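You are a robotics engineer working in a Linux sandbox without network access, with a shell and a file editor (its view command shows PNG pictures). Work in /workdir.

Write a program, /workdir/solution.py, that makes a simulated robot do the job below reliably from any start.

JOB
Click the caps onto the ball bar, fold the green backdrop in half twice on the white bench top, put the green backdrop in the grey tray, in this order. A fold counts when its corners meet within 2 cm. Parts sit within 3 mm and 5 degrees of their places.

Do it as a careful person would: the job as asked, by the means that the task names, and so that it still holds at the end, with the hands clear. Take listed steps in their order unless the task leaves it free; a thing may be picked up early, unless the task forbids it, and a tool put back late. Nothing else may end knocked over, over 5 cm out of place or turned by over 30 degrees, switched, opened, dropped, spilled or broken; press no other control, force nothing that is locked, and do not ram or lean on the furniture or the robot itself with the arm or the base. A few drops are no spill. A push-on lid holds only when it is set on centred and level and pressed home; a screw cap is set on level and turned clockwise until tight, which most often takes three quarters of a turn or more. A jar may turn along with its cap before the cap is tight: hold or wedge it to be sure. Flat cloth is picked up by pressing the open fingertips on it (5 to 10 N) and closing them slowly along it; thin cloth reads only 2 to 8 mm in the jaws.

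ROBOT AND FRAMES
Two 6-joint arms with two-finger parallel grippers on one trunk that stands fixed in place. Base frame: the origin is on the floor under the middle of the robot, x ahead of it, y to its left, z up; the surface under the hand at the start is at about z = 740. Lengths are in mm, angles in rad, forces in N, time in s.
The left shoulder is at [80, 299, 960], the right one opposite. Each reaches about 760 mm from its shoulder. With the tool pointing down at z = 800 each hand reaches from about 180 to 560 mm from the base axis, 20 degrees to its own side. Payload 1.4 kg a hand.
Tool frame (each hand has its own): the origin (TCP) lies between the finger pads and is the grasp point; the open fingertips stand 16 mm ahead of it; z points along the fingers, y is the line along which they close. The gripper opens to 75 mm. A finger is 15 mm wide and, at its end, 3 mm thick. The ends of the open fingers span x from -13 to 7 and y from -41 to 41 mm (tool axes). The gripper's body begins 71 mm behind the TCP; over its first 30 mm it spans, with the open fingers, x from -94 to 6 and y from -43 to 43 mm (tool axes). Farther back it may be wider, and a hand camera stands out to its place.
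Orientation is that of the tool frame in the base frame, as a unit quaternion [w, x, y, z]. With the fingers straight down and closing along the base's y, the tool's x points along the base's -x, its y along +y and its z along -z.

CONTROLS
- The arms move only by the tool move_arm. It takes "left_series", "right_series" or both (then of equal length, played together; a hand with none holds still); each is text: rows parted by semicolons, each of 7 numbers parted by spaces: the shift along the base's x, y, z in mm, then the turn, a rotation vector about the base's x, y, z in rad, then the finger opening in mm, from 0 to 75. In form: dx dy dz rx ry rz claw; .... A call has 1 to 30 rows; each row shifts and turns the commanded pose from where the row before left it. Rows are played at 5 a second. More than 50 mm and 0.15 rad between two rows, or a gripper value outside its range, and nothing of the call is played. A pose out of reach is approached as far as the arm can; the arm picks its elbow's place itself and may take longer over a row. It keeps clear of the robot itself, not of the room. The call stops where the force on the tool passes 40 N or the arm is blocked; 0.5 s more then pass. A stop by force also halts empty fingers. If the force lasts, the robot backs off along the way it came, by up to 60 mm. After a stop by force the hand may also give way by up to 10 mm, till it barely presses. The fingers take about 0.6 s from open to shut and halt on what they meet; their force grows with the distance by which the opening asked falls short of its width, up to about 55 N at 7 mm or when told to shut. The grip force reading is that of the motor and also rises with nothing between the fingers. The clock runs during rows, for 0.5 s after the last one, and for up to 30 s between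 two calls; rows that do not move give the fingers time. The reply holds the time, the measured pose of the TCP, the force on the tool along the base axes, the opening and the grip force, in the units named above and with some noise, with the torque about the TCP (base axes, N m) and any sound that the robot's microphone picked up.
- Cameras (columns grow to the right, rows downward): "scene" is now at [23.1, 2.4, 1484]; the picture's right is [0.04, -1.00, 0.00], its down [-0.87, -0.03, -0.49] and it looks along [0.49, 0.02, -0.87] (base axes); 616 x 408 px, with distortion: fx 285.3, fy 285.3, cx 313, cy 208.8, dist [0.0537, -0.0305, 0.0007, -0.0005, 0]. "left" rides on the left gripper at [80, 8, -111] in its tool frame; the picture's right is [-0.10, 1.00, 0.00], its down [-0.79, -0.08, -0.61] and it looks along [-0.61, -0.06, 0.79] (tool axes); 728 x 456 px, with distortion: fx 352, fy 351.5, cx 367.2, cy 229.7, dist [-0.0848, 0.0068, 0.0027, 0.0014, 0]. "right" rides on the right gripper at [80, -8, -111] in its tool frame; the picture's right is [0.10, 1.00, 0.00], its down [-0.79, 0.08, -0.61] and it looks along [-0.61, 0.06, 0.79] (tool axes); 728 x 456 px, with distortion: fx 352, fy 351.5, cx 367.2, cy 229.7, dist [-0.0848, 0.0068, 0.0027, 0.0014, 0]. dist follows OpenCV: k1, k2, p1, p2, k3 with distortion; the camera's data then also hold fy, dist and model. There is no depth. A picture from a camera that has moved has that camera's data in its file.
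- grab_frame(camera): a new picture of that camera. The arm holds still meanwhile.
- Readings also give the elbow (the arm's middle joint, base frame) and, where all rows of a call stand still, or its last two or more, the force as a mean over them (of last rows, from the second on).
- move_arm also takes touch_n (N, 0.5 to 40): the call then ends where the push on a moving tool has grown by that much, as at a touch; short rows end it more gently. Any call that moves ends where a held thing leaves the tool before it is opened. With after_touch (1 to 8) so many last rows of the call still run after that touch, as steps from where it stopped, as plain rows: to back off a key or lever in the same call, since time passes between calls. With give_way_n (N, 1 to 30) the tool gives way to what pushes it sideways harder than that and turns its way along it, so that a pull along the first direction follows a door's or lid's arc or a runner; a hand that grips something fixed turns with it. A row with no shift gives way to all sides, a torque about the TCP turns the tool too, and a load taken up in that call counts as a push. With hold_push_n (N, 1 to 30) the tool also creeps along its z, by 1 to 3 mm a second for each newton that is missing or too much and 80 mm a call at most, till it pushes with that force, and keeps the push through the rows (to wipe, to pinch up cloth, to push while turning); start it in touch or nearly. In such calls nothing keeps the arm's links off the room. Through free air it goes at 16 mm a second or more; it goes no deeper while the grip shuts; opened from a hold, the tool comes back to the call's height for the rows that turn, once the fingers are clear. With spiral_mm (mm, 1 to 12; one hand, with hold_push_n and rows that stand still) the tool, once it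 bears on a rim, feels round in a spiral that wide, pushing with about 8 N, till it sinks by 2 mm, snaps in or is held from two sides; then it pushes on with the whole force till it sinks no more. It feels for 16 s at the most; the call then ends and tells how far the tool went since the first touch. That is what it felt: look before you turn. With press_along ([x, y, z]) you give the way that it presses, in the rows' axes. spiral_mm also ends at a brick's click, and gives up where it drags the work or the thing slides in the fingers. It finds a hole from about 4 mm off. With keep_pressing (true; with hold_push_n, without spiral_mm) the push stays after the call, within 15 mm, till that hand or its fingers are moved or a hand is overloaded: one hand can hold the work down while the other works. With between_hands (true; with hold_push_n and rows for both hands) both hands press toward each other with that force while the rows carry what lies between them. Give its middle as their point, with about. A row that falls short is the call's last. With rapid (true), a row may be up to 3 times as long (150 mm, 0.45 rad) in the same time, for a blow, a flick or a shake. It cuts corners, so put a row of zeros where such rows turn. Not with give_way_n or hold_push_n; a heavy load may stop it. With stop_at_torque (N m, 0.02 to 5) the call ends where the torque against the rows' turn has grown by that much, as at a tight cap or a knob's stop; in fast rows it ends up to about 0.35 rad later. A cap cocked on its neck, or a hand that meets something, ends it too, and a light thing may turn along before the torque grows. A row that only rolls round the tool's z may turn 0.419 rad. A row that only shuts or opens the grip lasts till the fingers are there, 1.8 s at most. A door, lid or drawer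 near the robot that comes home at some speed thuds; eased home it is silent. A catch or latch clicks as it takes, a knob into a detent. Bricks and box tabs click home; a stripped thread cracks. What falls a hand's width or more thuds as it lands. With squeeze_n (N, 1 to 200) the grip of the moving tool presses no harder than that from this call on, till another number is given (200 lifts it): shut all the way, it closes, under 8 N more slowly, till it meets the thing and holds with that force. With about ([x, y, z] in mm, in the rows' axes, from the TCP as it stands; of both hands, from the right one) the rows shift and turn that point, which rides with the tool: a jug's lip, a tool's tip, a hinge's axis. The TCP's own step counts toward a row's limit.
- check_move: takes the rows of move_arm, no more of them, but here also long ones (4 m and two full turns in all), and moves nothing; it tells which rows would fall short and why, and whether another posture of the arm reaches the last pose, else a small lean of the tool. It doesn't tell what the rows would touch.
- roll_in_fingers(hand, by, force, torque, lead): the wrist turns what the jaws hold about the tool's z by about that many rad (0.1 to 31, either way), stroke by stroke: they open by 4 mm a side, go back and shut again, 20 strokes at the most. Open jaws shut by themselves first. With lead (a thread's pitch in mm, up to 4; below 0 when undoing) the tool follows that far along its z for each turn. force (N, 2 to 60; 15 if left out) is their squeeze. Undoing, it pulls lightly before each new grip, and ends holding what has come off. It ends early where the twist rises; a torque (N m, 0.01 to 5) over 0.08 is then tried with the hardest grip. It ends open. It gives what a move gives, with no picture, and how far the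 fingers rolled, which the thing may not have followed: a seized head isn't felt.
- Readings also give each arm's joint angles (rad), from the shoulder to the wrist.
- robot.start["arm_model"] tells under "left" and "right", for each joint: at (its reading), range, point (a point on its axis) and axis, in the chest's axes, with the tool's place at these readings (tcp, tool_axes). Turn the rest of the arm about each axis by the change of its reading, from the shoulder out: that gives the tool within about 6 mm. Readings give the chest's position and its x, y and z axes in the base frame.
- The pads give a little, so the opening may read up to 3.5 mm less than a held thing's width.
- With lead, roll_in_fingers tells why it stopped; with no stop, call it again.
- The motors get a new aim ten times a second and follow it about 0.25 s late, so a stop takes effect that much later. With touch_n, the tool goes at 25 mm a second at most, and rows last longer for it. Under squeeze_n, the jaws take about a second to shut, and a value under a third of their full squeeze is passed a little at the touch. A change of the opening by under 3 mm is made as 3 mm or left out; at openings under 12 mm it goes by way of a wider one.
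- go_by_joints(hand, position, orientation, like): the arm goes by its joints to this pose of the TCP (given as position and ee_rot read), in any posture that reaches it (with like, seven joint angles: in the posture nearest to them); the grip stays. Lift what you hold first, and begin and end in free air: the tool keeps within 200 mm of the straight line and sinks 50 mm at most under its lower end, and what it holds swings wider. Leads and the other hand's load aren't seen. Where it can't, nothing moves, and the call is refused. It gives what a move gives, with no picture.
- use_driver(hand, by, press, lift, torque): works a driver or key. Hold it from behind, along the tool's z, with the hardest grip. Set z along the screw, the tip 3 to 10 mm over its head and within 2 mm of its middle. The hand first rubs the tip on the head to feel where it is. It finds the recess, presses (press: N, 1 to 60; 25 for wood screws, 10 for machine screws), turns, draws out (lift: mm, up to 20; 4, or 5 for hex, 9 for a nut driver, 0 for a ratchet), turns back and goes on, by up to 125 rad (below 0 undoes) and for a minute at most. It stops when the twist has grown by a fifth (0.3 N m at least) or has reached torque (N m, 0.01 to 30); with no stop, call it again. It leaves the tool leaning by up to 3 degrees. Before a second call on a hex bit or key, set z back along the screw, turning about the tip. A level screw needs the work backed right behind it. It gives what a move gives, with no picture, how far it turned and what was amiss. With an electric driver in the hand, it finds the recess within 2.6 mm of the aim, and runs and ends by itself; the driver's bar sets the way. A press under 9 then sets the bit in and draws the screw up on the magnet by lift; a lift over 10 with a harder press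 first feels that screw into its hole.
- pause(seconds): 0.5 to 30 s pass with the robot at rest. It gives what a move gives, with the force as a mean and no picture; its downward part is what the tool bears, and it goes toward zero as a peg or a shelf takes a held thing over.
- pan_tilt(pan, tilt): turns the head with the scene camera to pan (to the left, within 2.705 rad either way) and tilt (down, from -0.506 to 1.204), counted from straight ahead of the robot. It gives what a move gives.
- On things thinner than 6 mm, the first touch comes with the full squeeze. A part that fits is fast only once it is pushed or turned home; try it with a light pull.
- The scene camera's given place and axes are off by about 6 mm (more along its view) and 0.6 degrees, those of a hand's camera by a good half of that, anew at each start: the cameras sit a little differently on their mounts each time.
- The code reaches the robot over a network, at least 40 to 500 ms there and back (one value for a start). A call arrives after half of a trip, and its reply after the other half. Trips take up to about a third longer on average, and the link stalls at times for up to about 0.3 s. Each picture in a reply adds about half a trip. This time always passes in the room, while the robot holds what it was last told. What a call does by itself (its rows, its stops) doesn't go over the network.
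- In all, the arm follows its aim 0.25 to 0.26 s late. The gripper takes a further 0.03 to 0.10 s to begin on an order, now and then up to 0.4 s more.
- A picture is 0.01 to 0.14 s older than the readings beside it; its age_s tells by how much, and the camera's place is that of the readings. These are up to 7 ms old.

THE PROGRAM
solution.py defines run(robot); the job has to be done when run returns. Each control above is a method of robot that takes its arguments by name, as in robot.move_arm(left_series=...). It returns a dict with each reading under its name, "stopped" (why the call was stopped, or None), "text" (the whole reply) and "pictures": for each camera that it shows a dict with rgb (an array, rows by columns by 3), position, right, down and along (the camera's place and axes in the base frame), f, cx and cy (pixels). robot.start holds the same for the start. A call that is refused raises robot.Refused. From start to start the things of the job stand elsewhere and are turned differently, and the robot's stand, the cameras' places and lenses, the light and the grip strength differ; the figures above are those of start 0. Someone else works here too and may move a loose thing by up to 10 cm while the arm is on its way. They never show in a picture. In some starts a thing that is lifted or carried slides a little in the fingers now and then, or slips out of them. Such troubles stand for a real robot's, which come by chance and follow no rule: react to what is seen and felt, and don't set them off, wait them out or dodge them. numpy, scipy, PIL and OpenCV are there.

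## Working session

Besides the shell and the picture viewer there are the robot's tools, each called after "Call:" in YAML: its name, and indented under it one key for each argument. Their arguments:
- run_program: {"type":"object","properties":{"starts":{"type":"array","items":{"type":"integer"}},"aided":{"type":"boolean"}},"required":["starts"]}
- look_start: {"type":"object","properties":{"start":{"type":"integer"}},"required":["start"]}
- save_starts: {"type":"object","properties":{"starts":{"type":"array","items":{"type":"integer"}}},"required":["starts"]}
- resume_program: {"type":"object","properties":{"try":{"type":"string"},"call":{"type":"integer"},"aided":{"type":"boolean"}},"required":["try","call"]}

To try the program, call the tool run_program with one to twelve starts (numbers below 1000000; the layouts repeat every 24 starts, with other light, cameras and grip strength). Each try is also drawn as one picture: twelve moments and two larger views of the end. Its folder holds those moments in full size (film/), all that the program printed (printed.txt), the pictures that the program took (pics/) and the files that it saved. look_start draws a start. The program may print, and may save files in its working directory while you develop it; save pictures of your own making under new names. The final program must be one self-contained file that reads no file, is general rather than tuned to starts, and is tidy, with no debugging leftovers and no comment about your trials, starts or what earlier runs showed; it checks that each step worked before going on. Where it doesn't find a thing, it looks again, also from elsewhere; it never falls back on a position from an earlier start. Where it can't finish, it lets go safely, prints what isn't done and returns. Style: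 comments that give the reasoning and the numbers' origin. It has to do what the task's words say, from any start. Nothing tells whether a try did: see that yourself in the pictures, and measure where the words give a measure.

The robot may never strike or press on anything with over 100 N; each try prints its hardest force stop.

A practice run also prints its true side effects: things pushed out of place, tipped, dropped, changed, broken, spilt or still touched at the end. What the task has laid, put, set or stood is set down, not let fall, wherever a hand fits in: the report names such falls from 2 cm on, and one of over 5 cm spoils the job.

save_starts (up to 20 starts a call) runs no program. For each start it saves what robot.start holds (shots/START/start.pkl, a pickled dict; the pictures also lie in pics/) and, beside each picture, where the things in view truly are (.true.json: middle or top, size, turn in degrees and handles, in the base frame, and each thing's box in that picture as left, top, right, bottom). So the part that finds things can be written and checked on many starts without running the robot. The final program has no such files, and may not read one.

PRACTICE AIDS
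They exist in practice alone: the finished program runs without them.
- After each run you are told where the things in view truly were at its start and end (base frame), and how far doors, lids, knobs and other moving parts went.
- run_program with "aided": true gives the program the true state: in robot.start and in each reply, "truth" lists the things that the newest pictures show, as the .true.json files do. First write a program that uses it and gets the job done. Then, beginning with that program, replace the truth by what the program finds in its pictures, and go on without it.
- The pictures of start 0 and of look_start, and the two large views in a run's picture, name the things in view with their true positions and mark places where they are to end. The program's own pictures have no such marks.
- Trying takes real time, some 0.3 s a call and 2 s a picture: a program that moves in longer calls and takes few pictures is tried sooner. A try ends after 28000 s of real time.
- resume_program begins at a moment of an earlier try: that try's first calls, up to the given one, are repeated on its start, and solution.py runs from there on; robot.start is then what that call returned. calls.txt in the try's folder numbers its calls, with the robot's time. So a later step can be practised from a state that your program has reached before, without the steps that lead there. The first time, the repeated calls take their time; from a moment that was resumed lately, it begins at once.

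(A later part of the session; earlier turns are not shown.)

View /workdir/v/a.png

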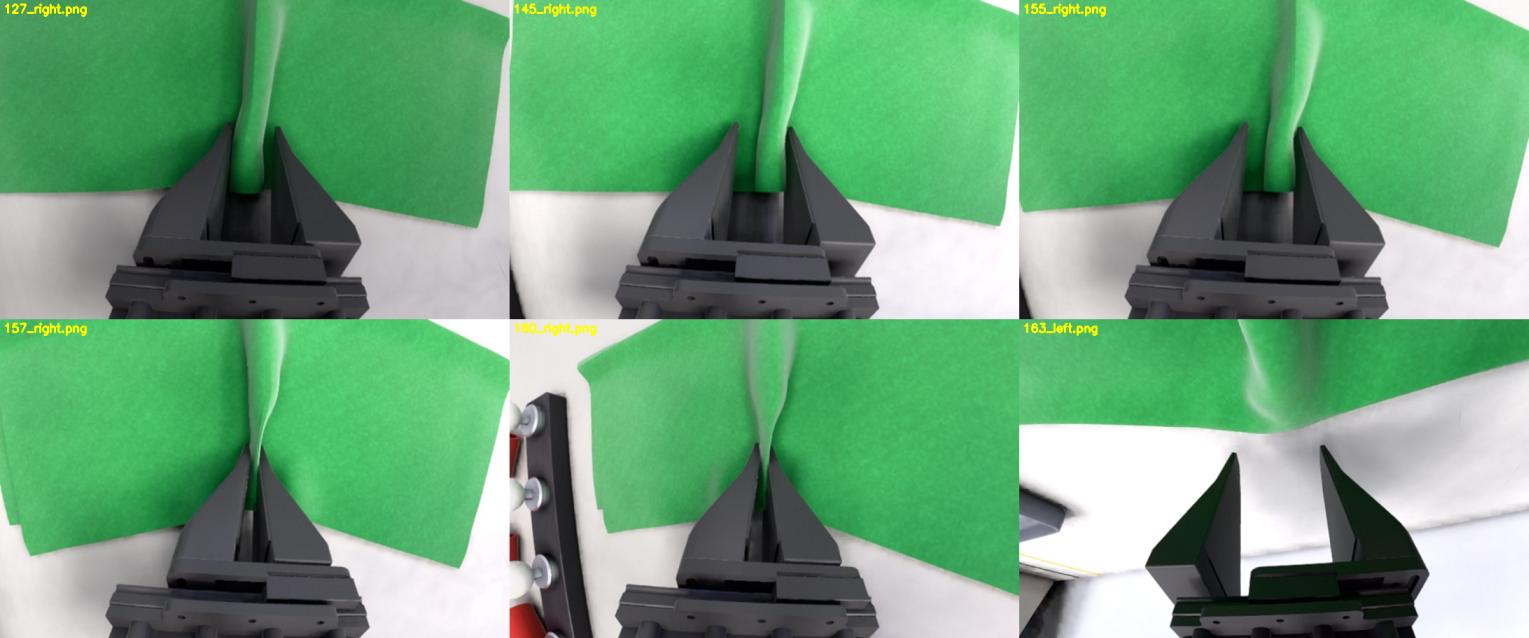

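```bash
cd /workdir && grep -n "^def \|^class \|^    def " src/b_vision.py | head -70; sed -n '/^class View/,/^def grown/p' src/b_vision.py
```

```text
25:def gripper_parts(opening):
37:def grown(mask, pixels):
42:class View:
45:    def __init__(self, camera, picture):
63:    def flat(self, points, pose=None):
69:    def distort(self, flat):
79:    def pixels(self, points, pose=None):
82:    def on_plane(self, pixels, z):
92:    def sample(image, pixels, outside):
98:    def sees(self, points):
101:    def cover(self, bodies, pose=None, grow=0):
110:    def outline(self, body, pose=None, gap=4, whole=False):
133:    def find_edges(self, kind, pixels, normals, reach, hidden):
150:def robust_step(misfit, x, prior, step, scale, noise=1.5):
164:def nudged(pose, x):
172:def nominal_mount(hand):
180:def fit_mount(view):
217:def cap_body(centre, axis):
223:def bar_bodies(bar, eye, capped):
240:def search_bar(view, poses):
258:def find_bar(view):
271:def match_cap(view, caps, reach):
290:def fit_cap(view, cap, ways, spread):
317:def fit_resting_cap(view, cap):
322:def find_cap(view, near, reach):
335:def end_brightness(view, cap):
356:def raised(points, z=CLOTH_Z):
361:def fit_line(points, scale):
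371:def find_corner(view, corners, k, doubt, z=CLOTH_Z, span=70.0):
401:class Calibration:
416:    def __init__(self):
428:    def bar(self):
432:    def cloth(self):
435:    def set_landmark(self, name, value, spread):
441:    def loosen(self, name, spread):
446:    def joint_error(self, hand, q, pull, x=None):
450:    def tool_pose(self, hand, q, pull, x=None):
455:    def motor_angles(self, hand, pose, pull=0.0):
461:    def camera_pose(self, view, x=None):
470:    def local_problem(self, view, landmark):
487:    def absorb(self, link, prior, step, information):
494:    def see_bar(self, view, capped=(), unsure=()):
568:    def see_cloth(self, view):
class View:
    """One picture with its lens model and the best estimate of the camera's pose."""

    def __init__(self, camera, picture):
        self.camera = camera
        self.rgb = np.asarray(picture["rgb"])
        self.focal = np.array([picture["f"], picture.get("fy", picture["f"])], float)
        self.centre = np.array([picture["cx"], picture["cy"]], float)
        self.dist = np.array(picture.get("dist", np.zeros(5)), float)
        u, _, v = np.linalg.svd(np.array([picture[k] for k in ("right", "down", "along")], float).T)
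        self.read_pose = (np.array(picture["position"], float), u @ v)
        self.pose = self.read_pose
        self.hidden = np.zeros(self.rgb.shape[:2], bool)
        r, g, b = cv2.split(cv2.GaussianBlur(self.rgb.astype(np.float32) / 255, (0, 0), 0.8))
        # Each field is high inside the kind of thing it is named for.
        self.field = {"red": r - np.maximum(g, b), "green": g - np.maximum(r, b),
                      "dark": -np.maximum(r, np.maximum(g, b)), "white": np.minimum(r, np.minimum(g, b))}
        # Ratios do not change with the light; the 0.1 keeps grain in black things out.
        self.red = self.field["red"] > 0.3 * (r + 0.1)
        self.green = self.field["green"] > 0.14 * (g + 0.1)

    def flat(self, points, pose=None):
        """Undistorted image coordinates (x / z, y / z) of points in space."""
        position, axes = self.pose if pose is None else pose
        local = (points - position) @ axes
        return local[..., :2] / np.maximum(local[..., 2:], 1.0)

    def distort(self, flat):
        k1, k2, p1, p2, k3 = self.dist
        x, y = np.moveaxis(flat, -1, 0)
        r = np.minimum(x * x + y * y, 2.0)  # the polynomial folds back outside the picture
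        gain = 1 + r * (k1 + r * (k2 + r * k3))
        skew = np.minimum(1, 2.0 / (x * x + y * y + 1e-9))
        bent = np.stack([x * gain + skew * (2 * p1 * x * y + p2 * (3 * x * x + y * y)),
                         y * gain + skew * (2 * p2 * x * y + p1 * (x * x + 3 * y * y))], -1)
        return np.clip(bent * self.focal + self.centre, -5000, 5000)

    def pixels(self, points, pose=None):
        return self.distort(self.flat(points, pose))

    def on_plane(self, pixels, z):
        """Where the rays through these pixels meet the level z."""
        pixels = np.asarray(pixels, float)
        flat = (pixels - self.centre) / self.focal
        for _ in range(8):
            flat = flat + (pixels - self.distort(flat)) / self.focal
        ray = np.concatenate([flat, np.ones_like(flat[..., :1])], -1) @ self.pose[1].T
        return self.pose[0] + ray * (z - self.pose[0][2]) / np.minimum(ray[..., 2:], -0.02)

    @staticmethod
    def sample(image, pixels, outside):
        """The image's values at the nearest pixels."""
        x, y = np.moveaxis(np.rint(pixels).astype(int), -1, 0)
        inside = (x >= 0) & (y >= 0) & (x < image.shape[1]) & (y < image.shape[0])
        return np.where(inside, image[y * inside, x * inside], outside)

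    def sees(self, points):
        return ~self.sample(self.hidden, self.pixels(points), True)

    def cover(self, bodies, pose=None, grow=0):
        """The mask of the pixels that these convex bodies (clouds of points) cover."""
        mask = np.zeros(self.hidden.shape, np.uint8)
        for body in bodies:
            rim = self.outline(body, pose, gap=6, whole=True)[1]
            if len(rim):
                cv2.fillPoly(mask, [np.rint(rim).astype(np.int32)], 1)
        return grown(mask, grow)

    def outline(self, body, pose=None, gap=4, whole=False):
        """Points along a convex body's silhouette, with their pixels and outward normals."""
        pose = self.pose if pose is None else pose
        depth = (body - pose[0]) @ pose[1][:, 2]
        body, depth = body[depth > 10], depth[depth > 10]
        if len(body) < 3:
            return np.zeros((0, 3)), np.zeros((0, 2)), np.zeros((0, 2))
        flat = self.flat(body, pose)
        hull = cv2.convexHull(flat.astype(np.float32), returnPoints=False)[:, 0]
        a, b = hull, np.roll(hull, -1)
        run = np.r_[0, np.cumsum(np.linalg.norm(flat[b] - flat[a], axis=1))]
        spots = np.linspace(0, run[-1], int(min(run[-1] * self.focal[0] / gap, 500)) + 8, endpoint=False)
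        if whole:
            spots = np.union1d(spots, run[:-1])
        k = np.clip(np.searchsorted(run, spots, "right") - 1, 0, len(a) - 1)
        a, b, t = a[k], b[k], (spots - run[k]) / (run[k + 1] - run[k] + 1e-12)
        t = t * depth[a] / (t * depth[a] + (1 - t) * depth[b])
        points = body[a] + t[:, None] * (body[b] - body[a])
        here = self.flat(points, pose)
        pixels = self.distort(here)
        tangent = unit(self.distort(here + 1e-3 * unit(flat[b] - flat[a])) - pixels)
        return points, pixels, tangent[:, ::-1] * [1, -1]

    def find_edges(self, kind, pixels, normals, reach, hidden):
        """The steepest fall of a field along each normal: its pixel, and the fall over 2 px."""
        if not len(pixels):
            return pixels, np.zeros(0)
        steps = np.arange(-reach - 1.5, reach + 1.6, 0.5)
        spots = (pixels[:, None] + steps[:, None] * normals[:, None]).astype(np.float32)
        profile = cv2.remap(self.field[kind], spots[..., 0], spots[..., 1], cv2.INTER_LINEAR,
                            borderMode=cv2.BORDER_REPLICATE)
        blind = self.sample(hidden, spots, True)
        fall = np.where(blind[:, :-4] | blind[:, 4:], 0, profile[:, :-4] - profile[:, 4:])
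        k, rows = fall[:, 1:-1].argmax(1) + 1, np.arange(len(fall))
        before, peak, after = fall[rows, k - 1], fall[rows, k], fall[rows, k + 1]
        is_peak = (np.minimum(before, after) > 0) & (peak >= np.maximum(before, after))
        offset = steps[k + 2] + is_peak * 0.25 * (before - after) / np.minimum(before - 2 * peak + after, -1e-6)
        return pixels + offset[:, None] * normals, peak * is_peak


def robust_step(misfit, x, prior, step, scale, noise=1.5):
    """Gauss-Newton steps on pixel misfits with Cauchy weights, with a zero-mean prior on x.

    `prior` is an information matrix. Neighbouring edge points err together, hence a noise
    of 1.5 px although each is found to 0.3 px. Gives x, its information and the misfits.
    """
    for _ in range(3):
        r, jacobian = slopes(misfit, x, step)
        weighted = jacobian.T / (1 + (r / scale) ** 2) / noise ** 2
        information = weighted @ jacobian + prior
        x = x - np.linalg.solve(information, weighted @ r + prior @ x)
    return x, information, misfit(x)


def nudged(pose, x):
    """A pose shifted by x[:3] and turned by x[3:6], both along its parent's axes."""
    return pose[0] + x[:3], turn(x[3:6]) @ pose[1]


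POSE_STEP = np.array([0.1] * 3 + [3e-4] * 3)


def nominal_mount(hand):
    """A hand camera's pose in tool axes as the robot reports it."""
    s = SIDE[hand]
    along = unit([-0.6094, -0.0597 * s, 0.7906])
    right = unit(np.cross([-0.7869, -0.0771 * s, -0.6123], along))
    return np.array([80.5, 7.7 * s, -110.8]), np.c_[right, np.cross(along, right), along]


def fit_mount(view):
    """The camera's true pose in tool axes, from the outline of the fully open fingers."""
    s, nominal = SIDE[view.camera], nominal_mount(view.camera)
    ends = FINGER_OUTLINE * [1, s, 1]
    counts = np.clip(np.linalg.norm(ends[:, 1] - ends[:, 0], axis=1) / 4, 3, 14).astype(int)
    points = np.vstack([np.linspace(a, b, n) for (a, b), n in zip(ends, counts)])
    pixels = view.pixels(points, nominal)
    ahead = view.pixels(points + 0.01 * np.repeat(ends[:, 1] - ends[:, 0], counts, 0), nominal)
    normals = s * unit(ahead - pixels)[:, ::-1] * [1, -1]
    # The mount is some mm off, up to 30 px on the fingers: search before fitting.
    shifts = grid(*[np.arange(-9, 9.1, 1.0)] * 3)
    trial = view.pixels(points - shifts[:, None], nominal)
    contrast = sum(w * view.sample(view.field["dark"], trial - w * 4 * normals, -0.5) for w in (1, -1))
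    x = np.r_[shifts[np.clip(contrast, -0.25, 0.25).sum(1).argmax()], 0, 0, 0]
    prior = np.diag(1 / np.array([2.5] * 3 + [0.3 * DEG] * 3) ** 2)
    for reach in (6, 4, 2, 2):
        found, strength = view.find_edges("dark", view.pixels(points, nudged(nominal, x)), normals, reach,
                                          np.zeros_like(view.hidden))

        def misfit(y):
            return (((view.pixels(points, nudged(nominal, y)) - found) * normals).sum(1) + 0.65)[strength > 0.06]

        x, _, r = robust_step(misfit, x, prior, POSE_STEP, reach / 3, noise=0.7)
    return nudged(nominal, x), np.sum(np.abs(r) < 1) / len(points)


# --------------------------------------------------------------------------------------
# The ball bar and the caps, with sizes measured in calibrated pictures
# --------------------------------------------------------------------------------------

BAR_LENGTH, BAR_WIDTH, BAR_TOP = 260.0, 44.0, BENCH_Z + 17.5
BALL_SPOTS, BALL_RADIUS, BALL_Z = (-105.0, -35.0, 35.0, 105.0), 15.0, BENCH_Z + 46.5
COLLAR_RADIUS, COLLAR_TOP = 16.0, BENCH_Z + 24.0  # the bright disc at the foot of each stem
CAP_RADIUS, CAP_LENGTH = 19.0, 50.0
SEATED_Z = BAR_TOP + CAP_LENGTH / 2


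def cap_body(centre, axis):
    """A cap's silhouette shape; both of its ends have a small bevel."""
    return np.vstack([cylinder(centre, axis, CAP_RADIUS, CAP_LENGTH - 2.5),
                      cylinder(centre, axis, CAP_RADIUS - 1.2, CAP_LENGTH - 0.5)])


def bar_bodies(bar, eye, capped):
    """(kind, points) for the convex parts of the bar that a camera at `eye` can see."""
    slab = np.vstack([grid((-a, a), (-b, b), (BENCH_Z, BAR_TOP))
                      for a, b in ((BAR_LENGTH / 2, BAR_WIDTH / 2 - 2), (BAR_LENGTH / 2 - 2, BAR_WIDTH / 2))])
    bodies = [("dark", from_frame(bar, slab))]
    for k, along in enumerate(BALL_SPOTS):
        ball, collar, seat = from_frame(bar, [[along, 0, z] for z in (BALL_Z, COLLAR_TOP - 3, SEATED_Z)])
        if k in capped:
            bodies.append(("red", cap_body(seat, UP)))
            continue
        sight = ball - eye
        near = BALL_RADIUS ** 2 / (sight @ sight)
        bodies.append(("white", cylinder(ball - near * sight, unit(sight), BALL_RADIUS * np.sqrt(1 - near), 0)))
        bodies.append(("collar", cylinder(collar, UP, COLLAR_RADIUS, 6)))
    return bodies


def search_bar(view, poses):
    """How well each bar pose fits: dark between the balls, bright balls, bright bench around."""
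    dark = [[x, y, BAR_TOP] for x in (-126, -70, 0, 70, 126) for y in (-15, 15)]
    dark += [[x, y, BAR_TOP - 4] for x in (-105, -35, 35, 105) for y in (-20, 20)]
    around = [[x, y, BENCH_Z + 8] for x in (-110, -70, 0, 70, 110) for y in (-38, 38)]
    around += [[x, y, BENCH_Z + 8] for x in (-146, 146) for y in (-12, 12)]
    c, s = np.cos(poses[:, 2:]), np.sin(poses[:, 2:])
    value = -view.field["dark"] / np.percentile(-view.field["dark"], 80)
    brightness = np.where(view.red, 1, np.clip((value - 0.35) / 0.35, 0, 1))
    brightness = np.where(view.hidden, 0.5, brightness)
    score = 0
    for local, sign in ((dark, -1), (around, 1), ([[x, 0, BALL_Z] for x in BALL_SPOTS], 1)):
        x, y, z = np.array(local, float).T
        points = np.stack([poses[:, :1] + c * x - s * y, poses[:, 1:2] + s * x + c * y, 0 * c + z], -1)
        score = score + sign * (2 * view.sample(brightness, view.pixels(points), 0.5) - 1).mean(1) / 3
    return score


def find_bar(view):
    """The bar's pose (x, y, heading) that fits a view best, or None."""
    poses = grid(np.arange(250, 700, 8), np.arange(50, 550, 6), np.arange(-40, 41, 8) * DEG)
    best = poses[search_bar(view, poses).argmax()]
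    poses = best + grid(np.arange(-12, 13, 2), np.arange(-8, 9, 1), np.arange(-6, 7, 1) * DEG)
    score = search_bar(view, poses)
    view.bar_score = score.max()  #DEV
    return poses[score > score.max() - 0.02].mean(0) if score.max() > 0.6 else None


LYING_Z, STANDING_Z = BENCH_Z + CAP_RADIUS, BENCH_Z + CAP_LENGTH / 2


def match_cap(view, caps, reach):
    """Slides each guess at a cap up to `reach` mm over the picture to meet a red outline.

    Gives the best one, moved there along its own level, and its mean contrast.
    """
    best = (None, 0.0)
    redness = np.where(view.hidden, np.nan, np.clip(view.field["red"], 0, 0.3) / 0.3)
    for centre, axis in caps:
        _, pixels, normals = view.outline(cap_body(centre, axis), gap=3)
        scale = view.focal[0] / np.linalg.norm(centre - view.pose[0])
        shifts = grid(*[np.arange(-reach, reach + 1, 1.5) * scale] * 2)
        spots, probe = pixels + shifts[:, None], max(1.3, 2 * scale) * normals
        inside, outside = (view.sample(redness, spots + side * probe, np.nan) for side in (-1, 1))
        score = np.nan_to_num(inside - outside, nan=0.2).sum(1) / max(len(pixels), 1)
        if score.max() > best[1]:
            best = (view.on_plane(view.pixels(centre) + shifts[score.argmax()], centre[2]), axis), score.max()
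    return best


def fit_cap(view, cap, ways, spread):
    """Fits a cap's outline, from a guess. Gives the cap and the share of its outline that fits.

    `ways` are the motions allowed, as rows (shift, turn about its centre), and `spread` how
    far each is likely to go.
    """
    ways, x = np.array(ways, float), np.zeros(len(ways))
< truncated lines 299-309 >
...return cap, 0.0

        def misfit(y):
            place, offsets = nudged((cap[0], local.T), y @ ways)
            return ((view.pixels(place + offsets.T) - found) * normals).sum(1)[good] - BLUR_SHRINK

        x, _, r = robust_step(misfit, x, np.diag(1 / np.square(spread)), np.array(spread) / 100, reach / 3)
    return nudged(cap, x @ ways), np.sum(np.abs(r) < max(1, 0.6 * scale)) / len(points)


def fit_resting_cap(view, cap):
    """Fits a cap that rests on something: its place, its heading, and a little its height."""
    return fit_cap(view, cap, np.eye(6)[[0, 1, 2, 5]], [15, 15, 1.5, 0.3])


def find_cap(view, near, reach):
    """The cap, lying or standing on the bench, within `reach` mm of a point; None if there is none."""
    for reach in (reach, 6):
        guesses = [(raised(near, LYING_Z), level(a)) for a in np.arange(0, 180, 12) * DEG]
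        cap, contrast = match_cap(view, guesses + [(raised(near, STANDING_Z), -UP)], reach)
        if contrast < 0.3:
            return None
        near = cap[0]
    cap, share = fit_resting_cap(view, cap)
    view.cap_fit = (contrast, share)  #DEV
    return cap if share > 0.4 else None


def end_brightness(view, cap):
    """The end of a cap that faces the camera: its outward axis, how squarely it shows, and
    how bright its middle is against its rim. An open end has a dark middle."""
    centre, axis = cap
    outward = axis * np.sign((view.pose[0] - centre) @ axis)
    end = centre + outward * CAP_LENGTH / 2
    middle, rim = (view.pixels(np.vstack([cylinder(end, outward, r, 0, 24) for r in radii])) for radii in ((4, 8, 11), (17,)))
    if view.sample(view.hidden, middle, True).mean() > 0.3:
        return outward, 0.0, 1.0
    red = np.where(view.hidden, np.nan, view.rgb[..., 0])
    dark, bright = np.nanpercentile(view.sample(red, middle, np.nan), 30), np.nanmedian(view.sample(red, rim, np.nan))
    return outward, outward @ unit(view.pose[0] - end), dark / bright


# --------------------------------------------------------------------------------------
# The cloth
# --------------------------------------------------------------------------------------

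CLOTH_Z = BENCH_Z + 1.0


def raised(points, z=CLOTH_Z):
    points = np.asarray(points, float)[..., :2]
    return np.concatenate([points, np.full_like(points[..., :1], z)], -1)


def fit_line(points, scale):
    """A robust line through 2D points: a point on it, its direction and the share that fits."""
    middle, along = np.median(points, 0), unit(np.median(points[len(points) // 2:], 0) - np.median(points[:len(points) // 2], 0))
    for width in (3 * scale, scale, scale):
        weight = 1 / (1 + ((points - middle) @ [-along[1], along[0]] / width) ** 2)
        middle = weight @ points / weight.sum()
        along = np.linalg.svd((points - middle) * np.sqrt(weight)[:, None], full_matrices=False)[2][0]
    return middle, along, np.mean(np.abs((points - middle) @ [-along[1], along[0]]) < scale)


def find_corner(view, corners, k, doubt, z=CLOTH_Z, span=70.0):
    """Where corner k of a flat green polygon shows, from its two edges; None if it does not."""
    corners = raised(corners, z)
    corner, ways = corners[k], [unit(corners[(k + d) % 4] - corners[k]) for d in (1, -1)]
    pixel_size = np.linalg.norm(corner - view.pose[0]) / view.focal[0]
    for reach in (np.clip(doubt / pixel_size, 3, 40), 3):
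        lines = []
        for way, other in (ways, ways[::-1]):
            points = corner + np.linspace(max(6, 2.5 * pixel_size), span, 20)[:, None] * way
            pixels = view.pixels(points)
            normals = unit(view.pixels(points + way) - pixels)[:, ::-1] * [1, -1]
            normals *= -np.sign(((view.pixels(points + other) - pixels) * normals).sum(1))[:, None]
            found, strength = view.find_edges("green", pixels, normals, reach, view.hidden)
            good = (strength > 0.035) & view.sample(view.green, found - 3 * normals, False) \
                & (view.sample(view.field["white"], found + 3 * normals, 0) > 0.3)  # bench, not arm, beyond it
            if good.sum() < 9 or not good[:8].any():
                return None
            middle, along, share = fit_line(view.on_plane(found[good], z)[:, :2], 0.4 + 0.5 * pixel_size)
            if (share < 0.7 and reach == 3) or abs(along @ way[:2]) < 0.95:
                return None
            lines.append((middle, along * np.sign(along @ way[:2])))
        (a, u), (b, v) = lines
        corner, ways = raised(a + u * np.linalg.solve(np.c_[u, -v], b - a)[0], z), [raised(u, 0), raised(v, 0)]
    return corner


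# --------------------------------------------------------------------------------------
# Self-calibration
# --------------------------------------------------------------------------------------

class Calibration:
    """A Kalman filter over the errors of the readings and the places of fixed landmarks.

    A joint's true angle is its reading plus an offset, a share of its travel, and play that
    depends on which way the motor pulls; the tool and the arm's root are some mm out of place
    too. Each picture of the bar, or of the cloth's corners, measures the camera's true pose
    and so corrects these. The usual values and their spreads are from fits to such pictures.
    """

    ARM_USUAL = np.r_[np.array([0, -1.0, 0.8] + [0] * 9 + [-0.2, -0.09, -0.02, -0.1, -0.1, -0.07]) * DEG, 0.5, 0, -2.5, 0, 0, 0]
    ARM_SPREAD = np.r_[np.array([1.5, 0.8, 0.8, 3, 3, 3] + [0.6] * 6 + [0.08] * 6) * DEG, 1, 1, 2, 8, 4, 3]
    INDEX = {"left": np.arange(24), "right": np.arange(24, 48), "scene": np.arange(48, 54),
             "bar": np.arange(54, 57), "cloth": np.arange(57, 65)}
    VIEW_SPREAD = np.array([0.5] * 3 + [0.15 * DEG] * 3)  # what the model leaves unexplained

    def __init__(self):
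        self.x = np.r_[self.ARM_USUAL, self.ARM_USUAL, np.zeros(17)]
        self.cov = np.diag(np.r_[self.ARM_SPREAD, self.ARM_SPREAD, [5.0] * 3, [0.6 * DEG] * 3, np.ones(11)] ** 2)
        self.mount = {hand: nominal_mount(hand) for hand in SIDE}
        # The tool is read degrees wrong but only millimetres out of place, so these errors
        # must nearly cancel in the middle of the work space.
        for hand, s in SIDE.items():
            q = inverse(hand, np.array([430.0, 300 * s, 880]), tool_axes())[0]
            link = slopes(lambda x: self.tool_pose(hand, q, 0.0, x)[0], self.x, np.full(len(self.x), 1e-4))[1]
            self.cov -= self.cov @ link.T @ np.linalg.solve(link @ self.cov @ link.T + 3.0 ** 2 * np.eye(3), link @ self.cov)

    @property
    def bar(self):
        return self.x[self.INDEX["bar"]]

    @property
    def cloth(self):
        return self.x[self.INDEX["cloth"]].reshape(4, 2)

    def set_landmark(self, name, value, spread):
        i = self.INDEX[name]
        self.x[i] = np.ravel(value)
        self.cov[i, :] = self.cov[:, i] = 0
        self.cov[i, i] = np.square(spread)

    def loosen(self, name, spread):
        """Allows for a landmark having been pushed about."""
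        i = self.INDEX[name]
        self.cov[i, i] += np.square(spread)

    def joint_error(self, hand, q, pull, x=None):
        e = (self.x if x is None else x)[self.INDEX[hand]]
        return e[:6] + e[6:12] * (q - JOINT_MIDDLE) + e[12:18] * pull

    def tool_pose(self, hand, q, pull, x=None):
        e = (self.x if x is None else x)[self.INDEX[hand]]
        position, axes = forward(hand, q + self.joint_error(hand, q, pull, x))
        return position + axes @ e[18:21] + e[21:], axes

    def motor_angles(self, hand, pose, pull=0.0):
        """The readings at which the tool truly has this pose, and the reach left over."""
        e = self.x[self.INDEX[hand]]
        q, spare = inverse(hand, pose[0] - pose[1] @ e[18:21] - e[21:], pose[1])
        return q - self.joint_error(hand, q - self.joint_error(hand, q, pull), pull), spare

    def camera_pose(self, view, x=None):
        if view.camera == "scene":
            e = (self.x if x is None else x)[self.INDEX["scene"]]
            position, axes = view.read_pose
            return position + axes @ e[:3], axes @ turn(e[3:])
        position, axes = self.tool_pose(view.camera, view.q, view.pull, x)
        offset, facing = self.mount[view.camera]
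        return position + axes @ offset, axes @ facing

    def local_problem(self, view, landmark):
        """The view's unknowns are its camera's pose and one landmark: their slopes and spread."""
        pose = self.camera_pose(view)
        used = np.r_[self.INDEX[view.camera], self.INDEX[landmark]]

        def local(values):
            x = self.x.copy()
            x[used] = values
            position, axes = self.camera_pose(view, x)
            return np.r_[position, turn_between(pose[1], axes), x[self.INDEX[landmark]]]

        link = np.zeros((6 + len(self.INDEX[landmark]), len(self.x)))
        link[:, used] = slopes(local, self.x[used], np.full(len(used), 1e-4))[1]
        spread = link @ self.cov @ link.T
        spread[:6, :6] += np.diag(self.VIEW_SPREAD ** 2)
        return pose, link, np.linalg.inv(spread)

    def absorb(self, link, prior, step, information):
        """Carries the solution of a view's local problem over to the whole state."""
        gain = self.cov @ link.T @ prior
        self.x = self.x + gain @ step
        self.cov = self.cov - gain @ (np.linalg.inv(prior) - np.linalg.inv(information)) @ gain.T
        self.cov = (self.cov + self.cov.T) / 2

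    def see_bar(self, view, capped=(), unsure=()):
        """Fits the bar's outlines in a view and learns from them. True if they fitted.

        `capped` are the balls with a seated cap; what stands at those in `unsure` is ignored.
        """
        pose, link, prior = self.local_problem(view, "bar")
        bar = self.bar
        ignored = view.hidden | view.cover([cylinder(from_frame(bar, [BALL_SPOTS[k], 0, BALL_Z + 5]), UP, 27, 70)
                                            for k in unsure], pose)
        not_red = ignored | grown(view.red, 2)

        def edges(x, reach):
            camera, place = nudged(pose, x), bar + x[6:]
            bodies = bar_bodies(place, camera[0], capped)
            covers = [view.cover([body], camera, 2) for _, body in bodies]
            ranges = [np.linalg.norm(body.mean(0) - camera[0]) for _, body in bodies]
            rows = []
            for i, (kind, body) in enumerate(bodies):
                if kind == "collar":
                    continue
                points, pixels, normals = view.outline(body, camera)
                keep = ~view.sample(ignored if kind == "red" else not_red, pixels, True)
                for j, (other, _) in enumerate(bodies):
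                    if j not in (0, i) and (i == 0 or other == "collar" or ranges[j] < ranges[i]):
                        keep &= ~view.sample(covers[j], pixels, False)
                if kind == "white":  # a ball stands out only against the dark bar
                    keep &= view.sample(covers[0], pixels + 5 * normals, False)
                points, pixels, normals = points[keep], pixels[keep], normals[keep]
                found, strength = view.find_edges(kind, pixels, normals, reach, ignored if kind == "red" else not_red)
                local = in_frame(place, points)
                rows.append(np.c_[local, found, normals, strength, np.full(len(found), BLUR_SHRINK * (kind != "white")),
                                  np.full(len(found), kind == "red")])
            return np.vstack(rows)

        # Start from the picture shift, within what is still uncertain, that meets most edges.
        rows = edges(np.zeros(9), 1)
        if len(rows) < 30:
            return False
        spread = np.linalg.inv(prior)
        middle = rows[:, :3].mean(0)
        _, move = slopes(lambda x: view.pixels(from_frame(bar + x[6:], middle), nudged(pose, x)), np.zeros(9),
                         np.r_[POSE_STEP, 0.1, 0.1, 3e-4])
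        doubt = move @ spread @ move.T
        span = np.clip(3 * np.sqrt(np.diag(doubt)), 4, 70)
        shifts = grid(*[np.arange(-s, s + 1, 2.0) for s in span])
        spots = view.pixels(from_frame(bar, rows[:, :3]), pose) + shifts[:, None]
        sign = np.where(rows[:, 8] > 0, 1, -1)
        fall = 0
        for side in (1, -1):
            probe = spots - 3.5 * side * rows[:, 5:7]
            value = np.where(rows[:, 9] > 0, view.sample(view.field["red"], probe, np.nan),
                             sign * view.sample(view.field["dark"], probe, np.nan))
            fall = fall + side * np.where(view.sample(view.hidden, probe, True), np.nan, value)
        best = shifts[np.clip(np.nan_to_num(fall), -0.3, 0.3).sum(1).argmax()]
        x = spread @ move.T @ np.linalg.solve(doubt + np.eye(2), best)

        for reach in (9, 6, 4, 2, 2):
            rows = edges(x, reach)
            expected, rows = len(rows), rows[rows[:, 7] > 0.08]
            if len(rows) < 25:
                return False

            def misfit(y):
                gap = view.pixels(from_frame(bar + y[6:], rows[:, :3]), nudged(pose, y)) - rows[:, 3:5]
                return (gap * rows[:, 5:7]).sum(1) - rows[:, 8]

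            x, information, r = robust_step(misfit, x, prior, np.r_[POSE_STEP, 0.1, 0.1, 3e-4], reach / 3)
        view.bar_fit = (np.sum(np.abs(r) < 1.2) / expected, x @ prior @ x, expected)  #DEV
        if np.sum(np.abs(r) < 1.2) < 0.6 * expected or x @ prior @ x > 80:
            return False
        self.absorb(link, prior, x, information)
        view.pose = nudged(pose, x)
        return True

    def see_cloth(self, view):
        """Learns from the corners of the cloth while it lies open. Gives how many were used."""
        pose, link, prior = self.local_problem(view, "cloth")
        view.pose, corners, step = pose, self.cloth, np.r_[POSE_STEP, np.full(8, 0.1)]
        spread, seen = np.linalg.inv(prior), {}

        def pixels(x):
            return view.pixels(raised(corners + x[6:].reshape(4, 2)), nudged(pose, x))

        move = slopes(lambda x: pixels(x).ravel(), np.zeros(14), step)[1].reshape(4, 2, -1)
        sizes = np.linalg.norm(raised(corners) - pose[0], axis=1) / view.focal[0]
        for k in range(4):
            doubt = 3 * np.sqrt(np.trace(move[k] @ spread @ move[k].T)) * sizes[k]
            found = find_corner(view, corners, k, doubt + 3)
            if found is not None:
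                seen[k] = view.pixels(found)
        if not seen:
            return 0
        keys = list(seen)
        noise = np.hypot(0.5, 0.7 / sizes[keys])[:, None]  # px; the cloth's own corner is good to 0.7 mm

        def misfit(x):
            return ((pixels(x)[keys] - list(seen.values())) / noise).ravel()

        x, information, r = robust_step(misfit, np.zeros(14), prior, step, np.inf, noise=1.0)
        view.cloth_fit = (len(keys), x @ prior @ x + r @ r)  #DEV
        if x @ prior @ x + r @ r > 12 + 5 * len(keys):
            return 0
        self.absorb(link, prior, x, information)
        view.pose = nudged(pose, x)
        return len(keys)
```

```bash
cd /workdir && sed -n '/^CLOTH_Z/,$p' src/b_vision.py
```

```text
CLOTH_Z = BENCH_Z + 1.0


def raised(points, z=CLOTH_Z):
    points = np.asarray(points, float)[..., :2]
    return np.concatenate([points, np.full_like(points[..., :1], z)], -1)


def fit_line(points, scale):
    """A robust line through 2D points: a point on it, its direction and the share that fits."""
    middle, along = np.median(points, 0), unit(np.median(points[len(points) // 2:], 0) - np.median(points[:len(points) // 2], 0))
    for width in (3 * scale, scale, scale):
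        weight = 1 / (1 + ((points - middle) @ [-along[1], along[0]] / width) ** 2)
        middle = weight @ points / weight.sum()
        along = np.linalg.svd((points - middle) * np.sqrt(weight)[:, None], full_matrices=False)[2][0]
    return middle, along, np.mean(np.abs((points - middle) @ [-along[1], along[0]]) < scale)


def find_corner(view, corners, k, doubt, z=CLOTH_Z, span=70.0):
    """Where corner k of a flat green polygon shows, from its two edges; None if it does not."""
    corners = raised(corners, z)
    corner, ways = corners[k], [unit(corners[(k + d) % 4] - corners[k]) for d in (1, -1)]
    pixel_size = np.linalg.norm(corner - view.pose[0]) / view.focal[0]
    for reach in (np.clip(doubt / pixel_size, 3, 40), 3):
        lines = []
        for way, other in (ways, ways[::-1]):
            points = corner + np.linspace(max(6, 2.5 * pixel_size), span, 20)[:, None] * way
            pixels = view.pixels(points)
            normals = unit(view.pixels(points + way) - pixels)[:, ::-1] * [1, -1]
            normals *= -np.sign(((view.pixels(points + other) - pixels) * normals).sum(1))[:, None]
            found, strength = view.find_edges("green", pixels, normals, reach, view.hidden)
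            good = (strength > 0.035) & view.sample(view.green, found - 3 * normals, False) \
                & (view.sample(view.field["white"], found + 3 * normals, 0) > 0.3)  # bench, not arm, beyond it
            if good.sum() < 9 or not good[:8].any():
                return None
            middle, along, share = fit_line(view.on_plane(found[good], z)[:, :2], 0.4 + 0.5 * pixel_size)
            if (share < 0.7 and reach == 3) or abs(along @ way[:2]) < 0.95:
                return None
            lines.append((middle, along * np.sign(along @ way[:2])))
        (a, u), (b, v) = lines
        corner, ways = raised(a + u * np.linalg.solve(np.c_[u, -v], b - a)[0], z), [raised(u, 0), raised(v, 0)]
    return corner


# --------------------------------------------------------------------------------------
# Self-calibration
# --------------------------------------------------------------------------------------

class Calibration:
    """A Kalman filter over the errors of the readings and the places of fixed landmarks.

    A joint's true angle is its reading plus an offset, a share of its travel, and play that
    depends on which way the motor pulls; the tool and the arm's root are some mm out of place
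    too. Each picture of the bar, or of the cloth's corners, measures the camera's true pose
    and so corrects these. The usual values and their spreads are from fits to such pictures.
    """

    ARM_USUAL = np.r_[np.array([0, -1.0, 0.8] + [0] * 9 + [-0.2, -0.09, -0.02, -0.1, -0.1, -0.07]) * DEG, 0.5, 0, -2.5, 0, 0, 0]
    ARM_SPREAD = np.r_[np.array([1.5, 0.8, 0.8, 3, 3, 3] + [0.6] * 6 + [0.08] * 6) * DEG, 1, 1, 2, 8, 4, 3]
    INDEX = {"left": np.arange(24), "right": np.arange(24, 48), "scene": np.arange(48, 54),
             "bar": np.arange(54, 57), "cloth": np.arange(57, 65)}
    VIEW_SPREAD = np.array([0.5] * 3 + [0.15 * DEG] * 3)  # what the model leaves unexplained

    def __init__(self):
        self.x = np.r_[self.ARM_USUAL, self.ARM_USUAL, np.zeros(17)]
        self.cov = np.diag(np.r_[self.ARM_SPREAD, self.ARM_SPREAD, [5.0] * 3, [0.6 * DEG] * 3, np.ones(11)] ** 2)
        self.mount = {hand: nominal_mount(hand) for hand in SIDE}
        # The tool is read degrees wrong but only millimetres out of place, so these errors
        # must nearly cancel in the middle of the work space.
        for hand, s in SIDE.items():
            q = inverse(hand, np.array([430.0, 300 * s, 880]), tool_axes())[0]
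            link = slopes(lambda x: self.tool_pose(hand, q, 0.0, x)[0], self.x, np.full(len(self.x), 1e-4))[1]
            self.cov -= self.cov @ link.T @ np.linalg.solve(link @ self.cov @ link.T + 3.0 ** 2 * np.eye(3), link @ self.cov)

    @property
    def bar(self):
        return self.x[self.INDEX["bar"]]

    @property
    def cloth(self):
        return self.x[self.INDEX["cloth"]].reshape(4, 2)

    def set_landmark(self, name, value, spread):
        i = self.INDEX[name]
        self.x[i] = np.ravel(value)
        self.cov[i, :] = self.cov[:, i] = 0
        self.cov[i, i] = np.square(spread)

    def loosen(self, name, spread):
        """Allows for a landmark having been pushed about."""
        i = self.INDEX[name]
        self.cov[i, i] += np.square(spread)

    def joint_error(self, hand, q, pull, x=None):
        e = (self.x if x is None else x)[self.INDEX[hand]]
        return e[:6] + e[6:12] * (q - JOINT_MIDDLE) + e[12:18] * pull

    def tool_pose(self, hand, q, pull, x=None):
        e = (self.x if x is None else x)[self.INDEX[hand]]
        position, axes = forward(hand, q + self.joint_error(hand, q, pull, x))
        return position + axes @ e[18:21] + e[21:], axes

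    def motor_angles(self, hand, pose, pull=0.0):
        """The readings at which the tool truly has this pose, and the reach left over."""
        e = self.x[self.INDEX[hand]]
        q, spare = inverse(hand, pose[0] - pose[1] @ e[18:21] - e[21:], pose[1])
        return q - self.joint_error(hand, q - self.joint_error(hand, q, pull), pull), spare

    def camera_pose(self, view, x=None):
        if view.camera == "scene":
            e = (self.x if x is None else x)[self.INDEX["scene"]]
            position, axes = view.read_pose
            return position + axes @ e[:3], axes @ turn(e[3:])
        position, axes = self.tool_pose(view.camera, view.q, view.pull, x)
        offset, facing = self.mount[view.camera]
        return position + axes @ offset, axes @ facing

    def local_problem(self, view, landmark):
        """The view's unknowns are its camera's pose and one landmark: their slopes and spread."""
        pose = self.camera_pose(view)
        used = np.r_[self.INDEX[view.camera], self.INDEX[landmark]]

        def local(values):
            x = self.x.copy()
            x[used] = values
            position, axes = self.camera_pose(view, x)
            return np.r_[position, turn_between(pose[1], axes), x[self.INDEX[landmark]]]

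        link = np.zeros((6 + len(self.INDEX[landmark]), len(self.x)))
        link[:, used] = slopes(local, self.x[used], np.full(len(used), 1e-4))[1]
        spread = link @ self.cov @ link.T
        spread[:6, :6] += np.diag(self.VIEW_SPREAD ** 2)
        return pose, link, np.linalg.inv(spread)

    def absorb(self, link, prior, step, information):
        """Carries the solution of a view's local problem over to the whole state."""
        gain = self.cov @ link.T @ prior
        self.x = self.x + gain @ step
        self.cov = self.cov - gain @ (np.linalg.inv(prior) - np.linalg.inv(information)) @ gain.T
        self.cov = (self.cov + self.cov.T) / 2

    def see_bar(self, view, capped=(), unsure=()):
        """Fits the bar's outlines in a view and learns from them. True if they fitted.

        `capped` are the balls with a seated cap; what stands at those in `unsure` is ignored.
        """
        pose, link, prior = self.local_problem(view, "bar")
        bar = self.bar
        ignored = view.hidden | view.cover([cylinder(from_frame(bar, [BALL_SPOTS[k], 0, BALL_Z + 5]), UP, 27, 70)
                                            for k in unsure], pose)
        not_red = ignored | grown(view.red, 2)

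        def edges(x, reach):
            camera, place = nudged(pose, x), bar + x[6:]
            bodies = bar_bodies(place, camera[0], capped)
            covers = [view.cover([body], camera, 2) for _, body in bodies]
            ranges = [np.linalg.norm(body.mean(0) - camera[0]) for _, body in bodies]
            rows = []
            for i, (kind, body) in enumerate(bodies):
                if kind == "collar":
                    continue
                points, pixels, normals = view.outline(body, camera)
                keep = ~view.sample(ignored if kind == "red" else not_red, pixels, True)
                for j, (other, _) in enumerate(bodies):
                    if j not in (0, i) and (i == 0 or other == "collar" or ranges[j] < ranges[i]):
                        keep &= ~view.sample(covers[j], pixels, False)
                if kind == "white":  # a ball stands out only against the dark bar
                    keep &= view.sample(covers[0], pixels + 5 * normals, False)
                points, pixels, normals = points[keep], pixels[keep], normals[keep]
                found, strength = view.find_edges(kind, pixels, normals, reach, ignored if kind == "red" else not_red)
                local = in_frame(place, points)
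                rows.append(np.c_[local, found, normals, strength, np.full(len(found), BLUR_SHRINK * (kind != "white")),
                                  np.full(len(found), kind == "red")])
            return np.vstack(rows)

        # Start from the picture shift, within what is still uncertain, that meets most edges.
        rows = edges(np.zeros(9), 1)
        if len(rows) < 30:
            return False
        spread = np.linalg.inv(prior)
        middle = rows[:, :3].mean(0)
        _, move = slopes(lambda x: view.pixels(from_frame(bar + x[6:], middle), nudged(pose, x)), np.zeros(9),
                         np.r_[POSE_STEP, 0.1, 0.1, 3e-4])
        doubt = move @ spread @ move.T
        span = np.clip(3 * np.sqrt(np.diag(doubt)), 4, 70)
        shifts = grid(*[np.arange(-s, s + 1, 2.0) for s in span])
        spots = view.pixels(from_frame(bar, rows[:, :3]), pose) + shifts[:, None]
        sign = np.where(rows[:, 8] > 0, 1, -1)
        fall = 0
        for side in (1, -1):
            probe = spots - 3.5 * side * rows[:, 5:7]
            value = np.where(rows[:, 9] > 0, view.sample(view.field["red"], probe, np.nan),
                             sign * view.sample(view.field["dark"], probe, np.nan))
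            fall = fall + side * np.where(view.sample(view.hidden, probe, True), np.nan, value)
        best = shifts[np.clip(np.nan_to_num(fall), -0.3, 0.3).sum(1).argmax()]
        x = spread @ move.T @ np.linalg.solve(doubt + np.eye(2), best)

        for reach in (9, 6, 4, 2, 2):
            rows = edges(x, reach)
            expected, rows = len(rows), rows[rows[:, 7] > 0.08]
            if len(rows) < 25:
                return False

            def misfit(y):
                gap = view.pixels(from_frame(bar + y[6:], rows[:, :3]), nudged(pose, y)) - rows[:, 3:5]
                return (gap * rows[:, 5:7]).sum(1) - rows[:, 8]

            x, information, r = robust_step(misfit, x, prior, np.r_[POSE_STEP, 0.1, 0.1, 3e-4], reach / 3)
        view.bar_fit = (np.sum(np.abs(r) < 1.2) / expected, x @ prior @ x, expected)  #DEV
        if np.sum(np.abs(r) < 1.2) < 0.6 * expected or x @ prior @ x > 80:
            return False
        self.absorb(link, prior, x, information)
        view.pose = nudged(pose, x)
        return True

    def see_cloth(self, view):
        """Learns from the corners of the cloth while it lies open. Gives how many were used."""
        pose, link, prior = self.local_problem(view, "cloth")
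        view.pose, corners, step = pose, self.cloth, np.r_[POSE_STEP, np.full(8, 0.1)]
        spread, seen = np.linalg.inv(prior), {}

        def pixels(x):
            return view.pixels(raised(corners + x[6:].reshape(4, 2)), nudged(pose, x))

        move = slopes(lambda x: pixels(x).ravel(), np.zeros(14), step)[1].reshape(4, 2, -1)
        sizes = np.linalg.norm(raised(corners) - pose[0], axis=1) / view.focal[0]
        for k in range(4):
            doubt = 3 * np.sqrt(np.trace(move[k] @ spread @ move[k].T)) * sizes[k]
            found = find_corner(view, corners, k, doubt + 3)
            if found is not None:
                seen[k] = view.pixels(found)
        if not seen:
            return 0
        keys = list(seen)
        noise = np.hypot(0.5, 0.7 / sizes[keys])[:, None]  # px; the cloth's own corner is good to 0.7 mm

        def misfit(x):
            return ((pixels(x)[keys] - list(seen.values())) / noise).ravel()

        x, information, r = robust_step(misfit, np.zeros(14), prior, step, np.inf, noise=1.0)
        view.cloth_fit = (len(keys), x @ prior @ x + r @ r)  #DEV
        if x @ prior @ x + r @ r > 12 + 5 * len(keys):
            return 0
        self.absorb(link, prior, x, information)
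        view.pose = nudged(pose, x)
        return len(keys)
```

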